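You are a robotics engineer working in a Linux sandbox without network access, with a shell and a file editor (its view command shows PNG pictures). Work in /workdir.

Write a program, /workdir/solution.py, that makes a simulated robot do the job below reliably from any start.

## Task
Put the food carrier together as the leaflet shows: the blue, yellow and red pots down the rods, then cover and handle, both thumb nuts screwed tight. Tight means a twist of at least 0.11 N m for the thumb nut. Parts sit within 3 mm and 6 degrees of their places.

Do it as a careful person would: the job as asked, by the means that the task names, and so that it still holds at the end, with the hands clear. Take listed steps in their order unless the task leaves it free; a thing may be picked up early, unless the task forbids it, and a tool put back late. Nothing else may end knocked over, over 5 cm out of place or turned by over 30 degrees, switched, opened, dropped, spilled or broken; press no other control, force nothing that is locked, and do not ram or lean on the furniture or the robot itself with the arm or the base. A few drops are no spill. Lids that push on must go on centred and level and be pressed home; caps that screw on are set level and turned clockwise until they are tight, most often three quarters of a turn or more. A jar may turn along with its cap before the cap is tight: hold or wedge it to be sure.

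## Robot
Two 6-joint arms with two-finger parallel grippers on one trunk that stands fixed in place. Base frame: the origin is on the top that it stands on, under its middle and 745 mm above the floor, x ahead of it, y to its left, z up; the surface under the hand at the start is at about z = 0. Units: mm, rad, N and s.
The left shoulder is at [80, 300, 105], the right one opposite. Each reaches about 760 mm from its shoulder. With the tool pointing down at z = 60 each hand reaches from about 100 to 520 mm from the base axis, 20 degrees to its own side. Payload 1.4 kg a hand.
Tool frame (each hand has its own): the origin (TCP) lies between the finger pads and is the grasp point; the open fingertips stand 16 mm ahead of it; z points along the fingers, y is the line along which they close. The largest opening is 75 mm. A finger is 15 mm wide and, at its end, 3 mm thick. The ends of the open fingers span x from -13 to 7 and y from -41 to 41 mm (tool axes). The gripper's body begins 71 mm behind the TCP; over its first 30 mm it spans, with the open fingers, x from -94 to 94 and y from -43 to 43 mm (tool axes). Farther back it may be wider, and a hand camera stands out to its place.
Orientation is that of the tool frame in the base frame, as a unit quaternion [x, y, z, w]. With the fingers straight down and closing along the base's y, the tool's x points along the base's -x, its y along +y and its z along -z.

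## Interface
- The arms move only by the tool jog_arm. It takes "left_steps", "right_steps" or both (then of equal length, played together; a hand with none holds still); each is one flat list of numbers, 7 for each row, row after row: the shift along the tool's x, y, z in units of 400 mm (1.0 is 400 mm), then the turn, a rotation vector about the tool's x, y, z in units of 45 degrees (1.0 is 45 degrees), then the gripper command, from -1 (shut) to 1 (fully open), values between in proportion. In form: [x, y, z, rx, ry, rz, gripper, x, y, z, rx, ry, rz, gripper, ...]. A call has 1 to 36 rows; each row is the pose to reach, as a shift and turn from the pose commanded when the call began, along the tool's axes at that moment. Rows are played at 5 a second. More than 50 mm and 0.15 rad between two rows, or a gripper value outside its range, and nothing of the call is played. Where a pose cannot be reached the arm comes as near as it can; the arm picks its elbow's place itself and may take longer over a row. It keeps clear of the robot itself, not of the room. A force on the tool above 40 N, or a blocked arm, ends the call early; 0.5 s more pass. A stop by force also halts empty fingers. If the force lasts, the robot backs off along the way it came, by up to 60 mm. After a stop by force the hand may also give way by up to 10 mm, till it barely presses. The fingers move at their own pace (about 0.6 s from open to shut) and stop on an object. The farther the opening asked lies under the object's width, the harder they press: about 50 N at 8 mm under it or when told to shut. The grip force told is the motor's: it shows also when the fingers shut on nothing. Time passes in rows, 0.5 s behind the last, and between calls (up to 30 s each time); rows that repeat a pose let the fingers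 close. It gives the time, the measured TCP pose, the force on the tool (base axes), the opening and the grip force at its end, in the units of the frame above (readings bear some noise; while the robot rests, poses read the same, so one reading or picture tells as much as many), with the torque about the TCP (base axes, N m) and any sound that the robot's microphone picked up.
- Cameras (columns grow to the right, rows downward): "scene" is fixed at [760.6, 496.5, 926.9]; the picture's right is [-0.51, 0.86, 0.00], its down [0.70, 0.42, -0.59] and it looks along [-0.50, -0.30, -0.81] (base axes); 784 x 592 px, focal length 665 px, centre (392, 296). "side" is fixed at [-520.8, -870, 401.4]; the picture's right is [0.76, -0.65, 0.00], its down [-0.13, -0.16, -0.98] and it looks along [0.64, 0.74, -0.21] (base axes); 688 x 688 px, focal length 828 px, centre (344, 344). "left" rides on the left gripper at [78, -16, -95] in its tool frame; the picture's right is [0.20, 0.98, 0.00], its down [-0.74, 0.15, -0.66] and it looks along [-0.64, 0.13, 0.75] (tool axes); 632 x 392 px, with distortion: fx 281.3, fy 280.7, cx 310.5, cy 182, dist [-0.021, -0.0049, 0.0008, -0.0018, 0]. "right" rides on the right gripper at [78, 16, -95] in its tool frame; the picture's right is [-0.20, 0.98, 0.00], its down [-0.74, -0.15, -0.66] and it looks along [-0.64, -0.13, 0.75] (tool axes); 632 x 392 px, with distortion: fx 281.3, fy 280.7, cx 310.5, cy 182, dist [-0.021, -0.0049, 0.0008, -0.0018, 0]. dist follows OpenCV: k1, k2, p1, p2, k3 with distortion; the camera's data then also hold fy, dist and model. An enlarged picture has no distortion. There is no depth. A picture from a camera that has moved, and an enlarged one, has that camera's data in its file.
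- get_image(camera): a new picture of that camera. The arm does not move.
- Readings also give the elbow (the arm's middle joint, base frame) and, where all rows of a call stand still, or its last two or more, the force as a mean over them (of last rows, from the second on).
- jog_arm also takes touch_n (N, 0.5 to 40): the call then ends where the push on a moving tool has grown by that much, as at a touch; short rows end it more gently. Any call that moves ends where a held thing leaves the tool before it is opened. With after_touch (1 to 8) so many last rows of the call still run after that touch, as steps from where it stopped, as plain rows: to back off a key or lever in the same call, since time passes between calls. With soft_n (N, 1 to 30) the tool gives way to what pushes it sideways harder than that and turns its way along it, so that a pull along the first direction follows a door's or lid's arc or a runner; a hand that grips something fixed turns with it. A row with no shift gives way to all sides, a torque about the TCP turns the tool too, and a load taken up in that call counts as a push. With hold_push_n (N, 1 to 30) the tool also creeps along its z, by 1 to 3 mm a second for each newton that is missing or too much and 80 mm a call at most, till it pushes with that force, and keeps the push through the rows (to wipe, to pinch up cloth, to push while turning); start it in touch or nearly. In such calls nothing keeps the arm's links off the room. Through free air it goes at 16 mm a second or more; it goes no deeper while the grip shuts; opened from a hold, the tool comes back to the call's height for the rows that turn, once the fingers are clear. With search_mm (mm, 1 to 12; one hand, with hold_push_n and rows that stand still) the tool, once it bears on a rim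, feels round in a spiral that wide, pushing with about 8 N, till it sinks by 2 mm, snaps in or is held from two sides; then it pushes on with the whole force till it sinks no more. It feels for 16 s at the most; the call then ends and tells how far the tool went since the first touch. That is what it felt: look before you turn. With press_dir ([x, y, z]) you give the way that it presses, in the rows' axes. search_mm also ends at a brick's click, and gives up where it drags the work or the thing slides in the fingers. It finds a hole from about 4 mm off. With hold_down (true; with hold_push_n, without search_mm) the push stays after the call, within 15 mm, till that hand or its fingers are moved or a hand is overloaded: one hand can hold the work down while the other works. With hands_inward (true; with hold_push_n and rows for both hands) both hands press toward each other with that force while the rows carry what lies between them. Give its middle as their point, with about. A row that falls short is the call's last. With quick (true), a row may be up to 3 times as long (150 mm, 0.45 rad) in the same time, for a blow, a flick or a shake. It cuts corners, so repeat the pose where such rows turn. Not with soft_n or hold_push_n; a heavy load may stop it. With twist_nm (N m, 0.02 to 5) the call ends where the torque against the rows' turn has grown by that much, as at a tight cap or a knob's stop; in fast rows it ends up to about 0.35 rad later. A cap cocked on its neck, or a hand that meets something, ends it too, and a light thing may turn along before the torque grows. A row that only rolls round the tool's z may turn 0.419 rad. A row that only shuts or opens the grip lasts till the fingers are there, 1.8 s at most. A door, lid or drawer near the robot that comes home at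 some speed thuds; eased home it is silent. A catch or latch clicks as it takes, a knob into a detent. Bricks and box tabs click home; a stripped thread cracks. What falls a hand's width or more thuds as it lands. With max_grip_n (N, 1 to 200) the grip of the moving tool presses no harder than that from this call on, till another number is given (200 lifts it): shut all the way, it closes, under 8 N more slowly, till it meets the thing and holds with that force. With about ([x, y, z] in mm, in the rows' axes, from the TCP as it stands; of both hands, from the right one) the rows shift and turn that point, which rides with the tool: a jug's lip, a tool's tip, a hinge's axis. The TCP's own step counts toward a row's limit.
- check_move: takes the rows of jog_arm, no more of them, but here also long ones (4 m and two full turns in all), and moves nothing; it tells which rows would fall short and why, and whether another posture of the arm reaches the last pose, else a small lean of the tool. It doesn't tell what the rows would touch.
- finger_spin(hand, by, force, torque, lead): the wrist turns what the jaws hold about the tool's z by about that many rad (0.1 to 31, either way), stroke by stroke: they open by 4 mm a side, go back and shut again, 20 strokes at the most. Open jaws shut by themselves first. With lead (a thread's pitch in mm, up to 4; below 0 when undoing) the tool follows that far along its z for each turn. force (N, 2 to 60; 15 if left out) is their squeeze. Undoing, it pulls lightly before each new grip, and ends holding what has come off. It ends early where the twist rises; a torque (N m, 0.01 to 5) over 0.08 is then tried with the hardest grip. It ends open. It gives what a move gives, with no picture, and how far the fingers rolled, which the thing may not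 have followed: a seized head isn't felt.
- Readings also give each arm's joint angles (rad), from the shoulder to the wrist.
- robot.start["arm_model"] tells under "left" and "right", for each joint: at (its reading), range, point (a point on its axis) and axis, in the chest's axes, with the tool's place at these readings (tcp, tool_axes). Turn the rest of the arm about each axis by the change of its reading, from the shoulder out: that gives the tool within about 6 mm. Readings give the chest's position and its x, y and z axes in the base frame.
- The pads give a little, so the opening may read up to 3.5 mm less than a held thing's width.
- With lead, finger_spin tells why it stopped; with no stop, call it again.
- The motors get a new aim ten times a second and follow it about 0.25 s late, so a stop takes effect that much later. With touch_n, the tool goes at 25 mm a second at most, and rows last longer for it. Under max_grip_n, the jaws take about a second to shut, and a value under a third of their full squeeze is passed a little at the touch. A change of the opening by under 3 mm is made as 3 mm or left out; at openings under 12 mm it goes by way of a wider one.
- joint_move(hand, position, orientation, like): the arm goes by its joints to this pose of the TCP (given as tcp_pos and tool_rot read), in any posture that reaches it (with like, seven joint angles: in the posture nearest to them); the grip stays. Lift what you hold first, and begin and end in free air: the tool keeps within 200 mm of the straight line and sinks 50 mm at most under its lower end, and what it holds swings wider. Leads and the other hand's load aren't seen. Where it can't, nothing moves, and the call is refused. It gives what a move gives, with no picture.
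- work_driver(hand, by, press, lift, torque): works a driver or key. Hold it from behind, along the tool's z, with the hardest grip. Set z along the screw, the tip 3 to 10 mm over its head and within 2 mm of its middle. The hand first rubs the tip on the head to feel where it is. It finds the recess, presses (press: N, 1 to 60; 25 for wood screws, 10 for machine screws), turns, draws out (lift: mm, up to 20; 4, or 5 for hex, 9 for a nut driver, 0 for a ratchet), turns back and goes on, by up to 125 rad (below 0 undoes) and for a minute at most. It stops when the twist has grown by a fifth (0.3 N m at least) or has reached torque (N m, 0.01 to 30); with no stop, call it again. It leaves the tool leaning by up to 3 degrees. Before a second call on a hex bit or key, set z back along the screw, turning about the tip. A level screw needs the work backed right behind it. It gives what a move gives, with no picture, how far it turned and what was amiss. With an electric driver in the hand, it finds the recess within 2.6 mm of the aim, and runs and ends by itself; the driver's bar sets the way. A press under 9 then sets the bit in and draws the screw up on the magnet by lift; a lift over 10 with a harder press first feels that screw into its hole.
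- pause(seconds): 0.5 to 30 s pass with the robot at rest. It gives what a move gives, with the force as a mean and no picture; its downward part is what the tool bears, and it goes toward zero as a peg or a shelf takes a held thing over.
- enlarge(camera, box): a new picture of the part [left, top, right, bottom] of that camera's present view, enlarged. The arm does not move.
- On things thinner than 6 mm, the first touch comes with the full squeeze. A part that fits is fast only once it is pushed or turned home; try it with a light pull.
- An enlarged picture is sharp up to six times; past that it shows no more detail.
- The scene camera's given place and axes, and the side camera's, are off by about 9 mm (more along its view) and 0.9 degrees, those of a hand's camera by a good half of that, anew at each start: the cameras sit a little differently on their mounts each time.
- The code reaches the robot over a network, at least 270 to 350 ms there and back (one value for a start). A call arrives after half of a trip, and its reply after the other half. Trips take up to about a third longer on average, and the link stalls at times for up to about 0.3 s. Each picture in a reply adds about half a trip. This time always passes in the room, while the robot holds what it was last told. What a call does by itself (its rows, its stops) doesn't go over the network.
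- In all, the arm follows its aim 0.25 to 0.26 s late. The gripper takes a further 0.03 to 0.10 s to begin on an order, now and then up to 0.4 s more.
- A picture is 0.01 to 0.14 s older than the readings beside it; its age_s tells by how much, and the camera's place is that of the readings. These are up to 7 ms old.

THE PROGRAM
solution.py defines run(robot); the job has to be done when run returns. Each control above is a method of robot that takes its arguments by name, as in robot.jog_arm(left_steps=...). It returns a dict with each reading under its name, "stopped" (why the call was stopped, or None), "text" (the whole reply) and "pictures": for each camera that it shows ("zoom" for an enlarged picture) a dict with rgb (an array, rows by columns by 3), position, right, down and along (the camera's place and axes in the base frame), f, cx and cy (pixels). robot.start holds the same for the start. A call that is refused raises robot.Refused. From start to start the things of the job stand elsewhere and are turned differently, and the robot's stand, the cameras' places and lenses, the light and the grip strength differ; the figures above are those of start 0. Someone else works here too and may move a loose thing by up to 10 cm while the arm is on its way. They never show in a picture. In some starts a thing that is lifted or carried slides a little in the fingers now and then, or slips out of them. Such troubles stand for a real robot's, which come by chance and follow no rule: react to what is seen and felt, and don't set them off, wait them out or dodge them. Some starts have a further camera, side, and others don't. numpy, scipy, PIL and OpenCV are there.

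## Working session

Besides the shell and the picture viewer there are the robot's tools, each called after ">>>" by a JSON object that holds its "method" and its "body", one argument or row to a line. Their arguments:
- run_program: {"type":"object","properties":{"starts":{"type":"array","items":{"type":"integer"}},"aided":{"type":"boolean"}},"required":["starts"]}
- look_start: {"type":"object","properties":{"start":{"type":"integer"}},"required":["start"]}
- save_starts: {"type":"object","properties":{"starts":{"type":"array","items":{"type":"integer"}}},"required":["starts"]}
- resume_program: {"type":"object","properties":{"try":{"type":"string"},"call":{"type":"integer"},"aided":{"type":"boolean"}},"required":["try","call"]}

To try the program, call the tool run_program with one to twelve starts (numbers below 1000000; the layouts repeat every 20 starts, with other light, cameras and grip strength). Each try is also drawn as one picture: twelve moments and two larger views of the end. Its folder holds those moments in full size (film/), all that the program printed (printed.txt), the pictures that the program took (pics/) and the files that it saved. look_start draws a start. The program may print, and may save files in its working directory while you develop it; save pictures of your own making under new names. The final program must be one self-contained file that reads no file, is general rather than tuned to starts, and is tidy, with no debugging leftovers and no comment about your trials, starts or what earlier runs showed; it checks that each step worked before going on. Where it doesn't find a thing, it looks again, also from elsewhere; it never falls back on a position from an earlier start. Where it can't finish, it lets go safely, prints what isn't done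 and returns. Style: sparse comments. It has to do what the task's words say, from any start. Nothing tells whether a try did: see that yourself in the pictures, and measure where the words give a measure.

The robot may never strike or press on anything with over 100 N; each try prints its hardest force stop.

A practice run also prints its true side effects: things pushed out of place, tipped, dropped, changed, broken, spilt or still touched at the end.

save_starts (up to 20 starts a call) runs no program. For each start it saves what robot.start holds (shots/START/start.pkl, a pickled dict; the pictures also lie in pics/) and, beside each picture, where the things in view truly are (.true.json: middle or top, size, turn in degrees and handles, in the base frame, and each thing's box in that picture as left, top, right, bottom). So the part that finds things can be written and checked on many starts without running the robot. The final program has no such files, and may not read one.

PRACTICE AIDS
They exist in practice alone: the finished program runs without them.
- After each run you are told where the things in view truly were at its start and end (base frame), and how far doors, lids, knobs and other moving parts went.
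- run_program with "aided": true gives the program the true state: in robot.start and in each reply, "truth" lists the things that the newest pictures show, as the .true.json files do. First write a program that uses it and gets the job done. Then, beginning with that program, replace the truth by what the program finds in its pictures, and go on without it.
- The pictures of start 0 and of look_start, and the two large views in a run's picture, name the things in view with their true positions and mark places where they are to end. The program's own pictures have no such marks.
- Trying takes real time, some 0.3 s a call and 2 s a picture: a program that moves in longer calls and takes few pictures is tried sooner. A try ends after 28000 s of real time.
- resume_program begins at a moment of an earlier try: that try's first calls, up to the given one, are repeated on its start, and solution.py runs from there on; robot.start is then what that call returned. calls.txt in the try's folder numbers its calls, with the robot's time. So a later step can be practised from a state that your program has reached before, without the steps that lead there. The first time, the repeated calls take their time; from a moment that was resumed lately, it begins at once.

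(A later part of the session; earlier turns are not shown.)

```bash
cd /workdir; cat build.sh; wc -l src/*; cat tmp/hooks.py
```

```text
#!/bin/sh
# build.sh [extra files]: solution.py = src/*.py + extras
cd /workdir; cat src/*.py "$@" > solution.py; python3 -m py_compile solution.py
  150 src/a_base.py
  348 src/b_see.py
  192 src/c_parts.py
  301 src/d_belief.py
  269 src/e_cell.py
  201 src/f_find.py
  224 src/g_hold.py
  201 src/h_mount.py
  183 src/i_screw.py
   52 src/j_run.py
 2121 total


# ======== dev hooks
import pickle, time, traceback, builtins
np.set_printoptions(precision=2, suppress=True, linewidth=200)
STATE = {}
def say(*a):
    with open("log.txt", "a") as f: builtins.print("%5.0f" % STATE.get("t", 0), "c%d" % STATE.get("calls", 0), *a, file=f)
def print(*a): say("PRINT", *a)
def desc(T): return "(%.1f %.1f %.1f yaw %.1f tilt %.1f)" % (*T[:3, 3], math.degrees(yaw_of(T)), math.degrees(tilt_of(T)))
def overlay(trace, tag):
    v = trace.view; im = (255*(v.rgb/255.)**0.75).astype("uint8").copy()
    if len(trace.P):
        for p, m in zip(v.project(at(trace.T, trace.P))[0], trace.match):
            cv2.circle(im, tuple(int(x) for x in np.clip(p, -999, 2000)*16), 18, (0,255,0) if m > .5 else (255,0,255), -1, cv2.LINE_AA, 4)
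    n = STATE["n"] = STATE.get("n", -1) + 1
    cv2.putText(im, f"{n} {tag}", (4, 16), 0, 0.55, (255, 255, 0), 1); cv2.imwrite(f"o{n:03d}.jpg", im[:, :, ::-1], [1, 80]); return n
def truth(part):
    if part.shape not in (POT, COVER, HANDLE, NUT, FRAME): return ""
    key = {POT: part.name.replace(" pot", " enamel pot"), COVER: "enamel cover", HANDLE: "carrying handle", NUT: "thumb nut", FRAME: "carrier frame"}[part.shape]
    mid = at(part.T, [0, 0, {POT: 21.5, COVER: 14.5, HANDLE: 27, NUT: 8, FRAME: 76.5}[part.shape]])
    c = [t for t in STATE.get("truth", []) if key in t["name"]]
    if not c: return ""
    t = min(c, key=lambda t: norm(mid - t["centre"])); return "TRUE %s yaw %s tilt %s err %s" % (t["centre"], t["yaw"], t.get("tilt"), (mid - t["centre"]).round(1))
def wrap_fn(owner, name, before=None, after=None):
    f = getattr(owner, name) if owner else globals()[name]
    def g(*a, **k):
        b = before(*a, **k) if before else None; t = time.process_time()
        r = f(*a, **k); STATE["cpu"] = time.process_time() - t
        if after: after(r, b, *a, **k)
        return r
    setattr(owner, name, g) if owner else globals().__setitem__(name, g)
def _set(k, v): STATE[k] = v
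wrap_fn(None, "lock", after=lambda r, b, *a: _set("last", r))
def _sight(r, b, self, view, arm, part, slop=None):
    t = STATE["last"]
    if r is None and t is not None and t.share > 0.25: say("  miss", part.name, arm.hand if arm else "scene", "#%d q %.2f s %.1f share %.2f all %.2f" % (overlay(t, "MISS " + part.name), t.quality(), t.surprise, t.share, t.matched()))
wrap_fn(Cell, "sight", lambda *a: _set("last", None), _sight)
def _update(r, before, self, node, camera, trace):
    name = getattr(node, "name", "fingers"); who = camera.parent.hand if camera.parent else "scene"
    say("  see", name, who, "#%d q %.2f s %.1f sh %.2f%s" % (overlay(trace, name + " " + who), trace.quality(), trace.surprise, trace.share, " lug %.2f/%.0f" % (trace.matched(trace.lug), trace.weight[trace.lug].sum()) if trace.shape.lugs < 99 else ""), "d", drift(trace.T, before)[:3].round(1), "%.1f" % math.degrees(gap(trace.T, before)[1]), desc(node.T))
wrap_fn(Belief, "update", lambda self, node, *a: node.T, _update)
wrap_fn(Node, "loosen", lambda self, cov: say("  LOOSEN", getattr(self, "name", "")) if cov[0, 0] > 8 else None)
def _hear(r, b, self, reply):
    if reply["stopped"] or "reach" in reply["text"]: say("!!", reply["stopped"] or [l for l in reply["text"].split("\n") if "reach" in l], "| gap", self.opening, "F", reply[self.hand + "_wrist_force"], desc(self.T), "load", self.load and desc(self.load.T))
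wrap_fn(Arm, "hear", after=_hear)
def _matches(r, b, cell, view, camera, part, middle, extent, count, *g):
    say("  matches", part.name, np.round(middle), extent, [("%.2f" % t.quality(), rest_of(t.shape, t.T), tuple(int(x) for x in t.T[:2, 3])) for t in r[:5]], "%.1fs" % STATE["cpu"])
wrap_fn(None, "matches", after=_matches)
wrap_fn(None, "survey", lambda cell, wanted: say("SURVEY", [p.name for p in wanted]), lambda r, b, cell, wanted: [say("found", p.name, desc(p.T), "%.2f" % p.tint, truth(p)) for p in wanted])
wrap_fn(None, "find_trays", after=lambda r, b, cell: say("TRAYS", [desc(T) for T in cell.trays], [(t["centre"], t["yaw"]) for t in STATE.get("truth", []) if t["name"] in ("cover tray", "pot tray")], [(p.name, "%.2f" % p.tint, truth(p)[-22:]) for p in cell.pots]))
wrap_fn(None, "find_carrier", lambda cell: say("FIND CARRIER"), lambda r, b, cell: say("carrier", desc(cell.frame.T), truth(cell.frame)))
wrap_fn(None, "misfit", after=lambda r, b, *a: r[0] < 20 and say("misfit %.2f" % r[0], r[1]))
def _step(r, b, self, T, arms, goals):
    say("STEP", self.part.name, desc(T), list(goals), *((r[0], r[1].hand, "pitch %.0f" % math.degrees(math.atan2(-r[3][2, 0], -r[3][2, 2]))) if r else ("none",)), "%.1fs" % STATE["cpu"])
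wrap_fn(Planner, "step", after=_step)
wrap_fn(None, "take", lambda cell, arm, part, *a: say("TAKE", part.name, arm.hand, desc(part.T), truth(part)), lambda r, b, cell, arm, part, spin, G: say("held", arm.opening, drift(inv(part.local), G)[:3].round(1), np.degrees(drift(inv(part.local), G)[3:]).round(1)))
wrap_fn(None, "release", lambda arm, parent, rise: say("RELEASE", arm.load.name, desc(inv(parent.T) @ arm.load.T if parent else arm.load.T)))
wrap_fn(None, "post_watcher", after=lambda r, b, *a: say("watcher", r and desc(r.camera.T)))
wrap_fn(None, "settled", after=lambda r, b, cell, eyes, part: say("SETTLED", part.name, r, "frame", desc(cell.frame.T), truth(part)))
wrap_fn(None, "mount", after=lambda r, b, cell, part: checkpoint(cell, part.name.split()[0]))
wrap_fn(Screwer, "__init__", after=lambda r, b, self, *a: say("SCREWER", self.nut.name, self.arm.hand, round(math.degrees(self.pitch)), np.degrees(self.swing[[0, -1]]).round()))
wrap_fn(Screwer, "sight", after=lambda r, b, self, eyes, angle=0: say("along %.1f of %.1f" % (math.degrees(r), math.degrees(angle)), "yaw %.1f" % math.degrees(yaw_of(self.cell.frame.T)), "true", [t["yaw"] for t in STATE.get("truth", []) if "frame" in t["name"] or "carrying" in t["name"]], "%.1fs" % STATE["cpu"]))
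def _turn(r, b, self, angle, step):
    say("turn", self.arm.hand, "%.0f of %.0f" % (math.degrees(r), math.degrees(angle)), "twist %.3f" % self.twist(), "height %.2f" % self.height(), "F", np.array(self.arm.reply[self.arm.hand + "_wrist_force"]), self.arm.opening, "frame %.1f %.1f %.1f" % (*self.cell.frame.T[:2, 3], math.degrees(yaw_of(self.cell.frame.T))))
wrap_fn(Screwer, "turn", after=_turn)
wrap_fn(Screwer, "tighten", after=lambda r, b, self, t: say("TIGHT", self.nut.name, "went %.2f" % r, "twist %.3f" % self.twist(), "frame", desc(self.cell.frame.T)))

class Counting:
    def __init__(self, robot): self._r = robot; self.start = robot.start; self.Refused = robot.Refused; STATE.setdefault("calls", 0)
    def __getattr__(self, name):
        f = getattr(self._r, name)
        def call(**k):
            STATE["calls"] += 1; r = f(**k); STATE["t"] = r.get("time_s", STATE.get("t", 0))
            if r.get("truth"):
                new = {t["name"] for t in r["truth"]}; STATE["truth"] = r["truth"] + [t for t in STATE.get("truth", []) if t["name"] not in new]
            extra = [l for l in r.get("text", "").split("\n") if "sound" in l or "heard" in l]
            if extra: say("SOUND", extra)
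            return r
        return call
SHAPES = dict(POT=POT, COVER=COVER, HANDLE=HANDLE, FRAME=FRAME, NUT=NUT)
class Pk(pickle.Pickler):
    def persistent_id(self, o):
        if isinstance(o, Counting): return "robot"
        if isinstance(o, Shape): return next((k for k, v in SHAPES.items() if v is o), None)
        if isinstance(o, type) and o.__name__ in ("Cell", "Arm", "Belief", "Node", "Part", "Lens", "Screwer"): return "class " + o.__name__
def checkpoint(cell, tag):
    for a in cell.arms.values():
        if hasattr(a, "reply"): a.reply = {x: y for x, y in a.reply.items() if x != "pictures"}
    with open(f"cp_{tag}.pkl", "wb") as f: Pk(f).dump((cell, STATE["calls"]))
    say("CHECKPOINT", tag)
def restore(robot, path):
    class Up(pickle.Unpickler):
        def persistent_load(self, k): return robot if k == "robot" else globals()[k[6:]] if k.startswith("class ") else SHAPES[k]
    cell, STATE["calls"] = Up(open(path, "rb")).load()
    r = robot.start
    for a in cell.arms.values():
        g = gap(a.pose_in(r), forward(a.hand, a.reading)); say("restore", a.hand, g)
        if g[0] > 6 or g[1] > 0.04: a.hear(r); a.command = a.pose_in(r)
    return cell
wrap_fn(None, "recover", lambda cell: say("TROUBLE at", " < ".join(f.name for f in traceback.extract_tb(__import__("sys").exc_info()[2])[::-1] if f.name != "g")), lambda r, b, cell: checkpoint(cell, "rec%d" % STATE["calls"]))
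_run = run
def run(robot):
    try: _run(Counting(robot))
    except Exception: say("CRASH", traceback.format_exc())
```

```bash
cd /workdir; cat src/h_mount.py src/j_run.py
```

```text
# ------------------------------------------------------------- down the rods

def misfit(cell, part):
    """How far the worst of a part's holes is off its rod, and the heights of the holes over the rods' tips."""
    holes = [[x, 0, MOUTH[part.shape]] for x in ((0,) if part.end else (PITCH, -PITCH))]
    x, y, z = at(inv(cell.frame.T) @ part.T, holes).T
    return np.hypot(np.abs(x) - PITCH, y).max(), z - ROD_TOP


def post_watcher(cell, arm, part, postures):
    """Brings the other hand's camera to where it sees the rods' tips past the working arm; returns that arm or None."""
    watcher = cell.other(arm)
    points = at(cell.frame.T, [p for k in ((part.end,) if part.end else (1, -1)) for p in
                               drum(k * PITCH, 5, ROD_TOP - 6, ROD_TOP + 1, 4) + drum(k * PITCH, 14, ROD_TOP + 9, ROD_TOP + 18, 6)])
    tool = arm.tool(postures[-1])
    blocks = cell.screens([part], []) + arm.blocks(postures[-1], arm.opening) + part.shape.blocks(tool @ part.local)
    ray = unit(points.mean(0) - (tool @ arm.camera.local)[:3, 3])
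    q = cell.vantage(watcher, points, 240, 0.6, blocks, postures, lambda C: -abs(ray @ C[:3, 2]))
    if q is None:
        return None
    cell.travel(watcher, q)
    cell.look_at_fingers(watcher)
    return watcher


def watch(cell, eyes, part):
    """Measures a part and the carrier with several cameras; returns whether the part was seen."""
    rods = at(cell.frame.T, brick((-95, 95), (-25, 25), (ROD_TOP - 45, ROD_TOP + 10)))
    points = np.vstack([rods, cell.outline([part], 8), cell.outline(cell.stack[3:][-1:] or [part], 4)])
    part_seen = carrier_seen = False
    for eye in eyes:
        view = cell.picture(eye, points)
        slop = None if part.parent is cell.frame else eye.slip() if eye is part.parent else SPUN
        trace = cell.sight(view, eye, part, slop)
        part_seen |= bool(trace and trace.whole())
        carrier_seen |= cell.sight_carrier(view, eye)
    if not carrier_seen:
        find_carrier(cell)
        raise Trouble("the carrier was not where it had been")
    return part_seen


def thread(cell, arm, part):
    """Lowers the held part down the rods onto its seat and lets go; returns the cameras that watched."""
    ways = Planner(cell, part).ways(arm, inv(part.local), RODS) if check_hold(cell, arm) else []
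    if not ways:
        part.fallen = True
        set_down(cell, arm, range(len(part.shape.rests)))
        raise Trouble("it cannot go on as it is held")
    spin, level = yaw_of(inv(cell.frame.T) @ ways[0][1][0]), ROD_TOP - MOUTH[part.shape]

    def place(z, aside=(0, 0, 0)):
        return shifted(on_rods(cell, part, z, spin), aside) @ inv(part.local)

    def measure():
        if not watch(cell, eyes, part):
            raise Trouble("it is out of sight")
        return misfit(cell, part)

    cell.park(cell.other(arm))
    cell.travel(arm, arm.solve(place(HOVER)))
    watcher = post_watcher(cell, arm, part, [arm.solve(place(z)) for z in (part.seat, HOVER, level + 5)])
    eyes = [arm, None] + ([watcher] if watcher else [])
    measure()
    for attempt in range(8):
        aside = rz(2.1 * attempt) @ [1.5 * (attempt > 1), 0, 0]
        for height in (14, 8, 4.5, 3.5, 3.5, 3.5, 3.5, 3.5):
            arm.glide(place(level + height, aside), 6.0)
            off, over = measure()
            if over.max() < 6 and (off < (0.55 if part.end else 0.8) or attempt > 1):
                break
        for depth in (5, 8):
            arm.glide(place(level - depth, aside), 3.0, free=False)
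            cell.frame.loosen(TOUCHED)
            part.loosen(spread(0.3, 0.3, 0.005, 0.005))
            off, over = measure()
            if not -2.2 < over.max() < -1:
                break
        if off < (2 if part.end else 3) and over.max() < -2.2:
            break
    else:
        raise Trouble("it does not go over the rods")
    if level - part.seat > 20:
        arm.glide(place(part.seat + 8), 10.0, free=False)
    arm.glide(place(part.seat - 2), 3.0, free=False)
    cell.frame.loosen(4 * TOUCHED)
    release(arm, cell.frame, HOVER - part.seat)
    return eyes


def settled(cell, eyes, part):
    """Checks that a part that has left the hand sits in its place, and from then on takes it to be there."""
    spin = 0.0 if part.end else round(yaw_of(inv(cell.frame.T) @ part.T) / math.pi) * math.pi
    seat = pose([part.end * PITCH, 0, part.seat], rz(spin))
    part.restart(cell.frame, seat, spread(1.0, 3, 0.04, 0 if part.end else 0.02))
    part.known = watch(cell, eyes, part)
    level = abs(part.local[2, 3] - part.seat) < 2.5 and tilt_of(part.local) < 0.05 + 4 * part.blur
    if part.known and level and misfit(cell, part)[0] < 4:
        part.restart(cell.frame, seat, spread(0.15, 0.4, 0.003, 0) if part.end else SEATED)
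        return True
    part.attach(None)
    part.known, part.fallen = False, True
    return False


def withdraw(arm, opening):
    """Opens the fingers and draws them away as far as the arm can go."""
    arm.set_grip(opening)
    for clear in (backed(arm.T, 40), backed(arm.T, 28), shifted(arm.T, 40 * UP), shifted(arm.T, 15 * UP)):
        with contextlib.suppress(Trouble):
            return arm.glide(clear, 12.0)


def recover(cell):
    """After a mishap: notes what has left the hands, and draws the hands away."""
    reply = cell.robot.pause(seconds=1.0)
    for arm in cell.arms.values():
        arm.hear(reply)
        if arm.load and not holds(arm, arm.load):
            part, arm.load = arm.load, None
            part.attach(None)
            part.known, part.fallen = False, True
        if arm.load and misfit(cell, arm.load)[0] < 20:
            with contextlib.suppress(Trouble):
                arm.glide(shifted(arm.T, max(HOVER - arm.load.T[2, 3], 0) * UP), 10.0, free=False)
        if not arm.load and (arm.grip == 0 or cell.gauge(arm, arm.opening)(arm.q) < 25):
            withdraw(arm, arm.grip or min(arm.opening + 11, FULL_OPENING))


def persistent(tries, failure):
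    """Makes a step with a part start over after each mishap."""
    def decorate(step):
        def repeated(cell, part):
            for _ in range(tries):
                try:
                    return step(cell, part)
                except Trouble as trouble:
                    print(f"{part.name}: {trouble}")
                    recover(cell)
            raise Trouble(f"the {part.name} {failure}")
        return repeated
    return decorate


def left_on_rods(cell, part):
    return not isinstance(part.parent, Arm) and part.T[2, 3] > part.seat - 10 and misfit(cell, part)[0] < 8


def settled_from_near(cell, part):
    part.known, arm = True, cell.by_nearness(part.T[1, 3])[0]
    return settled(cell, [None, arm] if look_from_near(cell, arm, part) else [None], part)


@persistent(9, "is not in its place")
def mount(cell, part):
    if left_on_rods(cell, part) and settled_from_near(cell, part):
        return
    if not isinstance(part.parent, Arm):
        fetch(cell, part)
    if not settled(cell, thread(cell, part.parent, part), part):
        raise Trouble("it has not come to rest in its place")


@persistent(4, "does not come off again")
def unmount(cell, nut):
    """Takes a nut that has only been set on its rod off again and puts it by."""
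    if nut.known and left_on_rods(cell, nut):
        nut.attach(None)
        step = Planner(cell, nut).step(nut.T, cell.arms.values(), [0])
        if not step:
            raise Trouble("there is no way to hold it")
        cell.park(cell.other(step[1]))
        take(cell, step[1], nut, *step[2:], undo=0.2)
    if isinstance(nut.parent, Arm):
        set_down(cell, nut.parent, range(len(NUT.rests)))


@persistent(3, "cannot be checked")
def stayed(cell, handle):
    """Whether the handle is still on both rods. If it has swung round one of them, notes where it lies."""
    for arm in cell.arms.values():
        cell.park(arm)
    view = cell.picture(None, around(at(cell.frame.T, [[0, 0, handle.seat]]), 130))
    cell.sight_carrier(view, None)
    camera = cell.aim(view, None, [handle])

    def match(local):
        handle.restart(cell.frame, local, SWUNG)
        T, _, cov = cell.belief.relate(handle, camera)
        return fit(view, HANDLE, T, T, cov, 4.0).quality()

    swings = [turned(pose([0, 0, handle.seat - 1]), angle * UP, np.array([end * PITCH, 0, 0]))
              for end in (1, -1) for angle in degrees(-45, 46, 3)]
    handle.restart(cell.frame, max(swings, key=match), SWUNG)
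    if cell.sight(view, None, handle) and misfit(cell, handle)[0] > 8:
        handle.attach(None)
        handle.known, handle.fallen = True, False
        return False
    return settled(cell, [None], handle) or settled_from_near(cell, handle)


# ------------------------------------------------------------------ the job

def stack_up(cell):
    take_stock(cell)
    inspect(cell, cell.by_nearness(cell.frame.T[1, 3])[0], cell.frame)
    for part in (*cell.pots, cell.cover):
        mount(cell, part)
        cell.stack.append(part)


def top_off(cell):
    """Puts on handle and nuts. If the handle leaves a rod meanwhile, the nuts come off again."""
    def add(nut):
        cell.stack.append(cell.handle)
        mount(cell, nut)
        return stayed(cell, cell.stack.pop())

    for _ in range(3):
        mount(cell, cell.handle)
        if all(map(add, cell.nuts)):
            cell.stack.append(cell.handle)
            return
        print("handle: it has left its place")
        for nut in cell.nuts:
            unmount(cell, nut)
    raise Trouble("the handle does not stay on the rods")


def clear_away(cell):
    """Puts down whatever is still held and takes both hands away."""
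    for arm in cell.arms.values():
        with contextlib.suppress(Trouble):
            if arm.load:
                set_down(cell, arm, range(len(arm.load.shape.rests)))
        with contextlib.suppress(Trouble):
            cell.park(arm)


def run(robot):
    cell = Cell(robot)
    try:
        stack_up(cell)
        top_off(cell)
        screw_down(cell)
        twists = " and ".join(f"{tightness(nut):.2f}" for nut in cell.nuts)
        print(f"The food carrier is put together; the thumb nuts are tight at {twists} N m.")
    except (Trouble, robot.Refused) as trouble:
        loose = [p.name for p in cell.parts if cell.frame not in (p, p.parent)]
        print(f"Not done: {trouble}. Not on the rods: {', '.join(loose) or 'nothing'}. The nuts may not be tight.")
    clear_away(cell)
```

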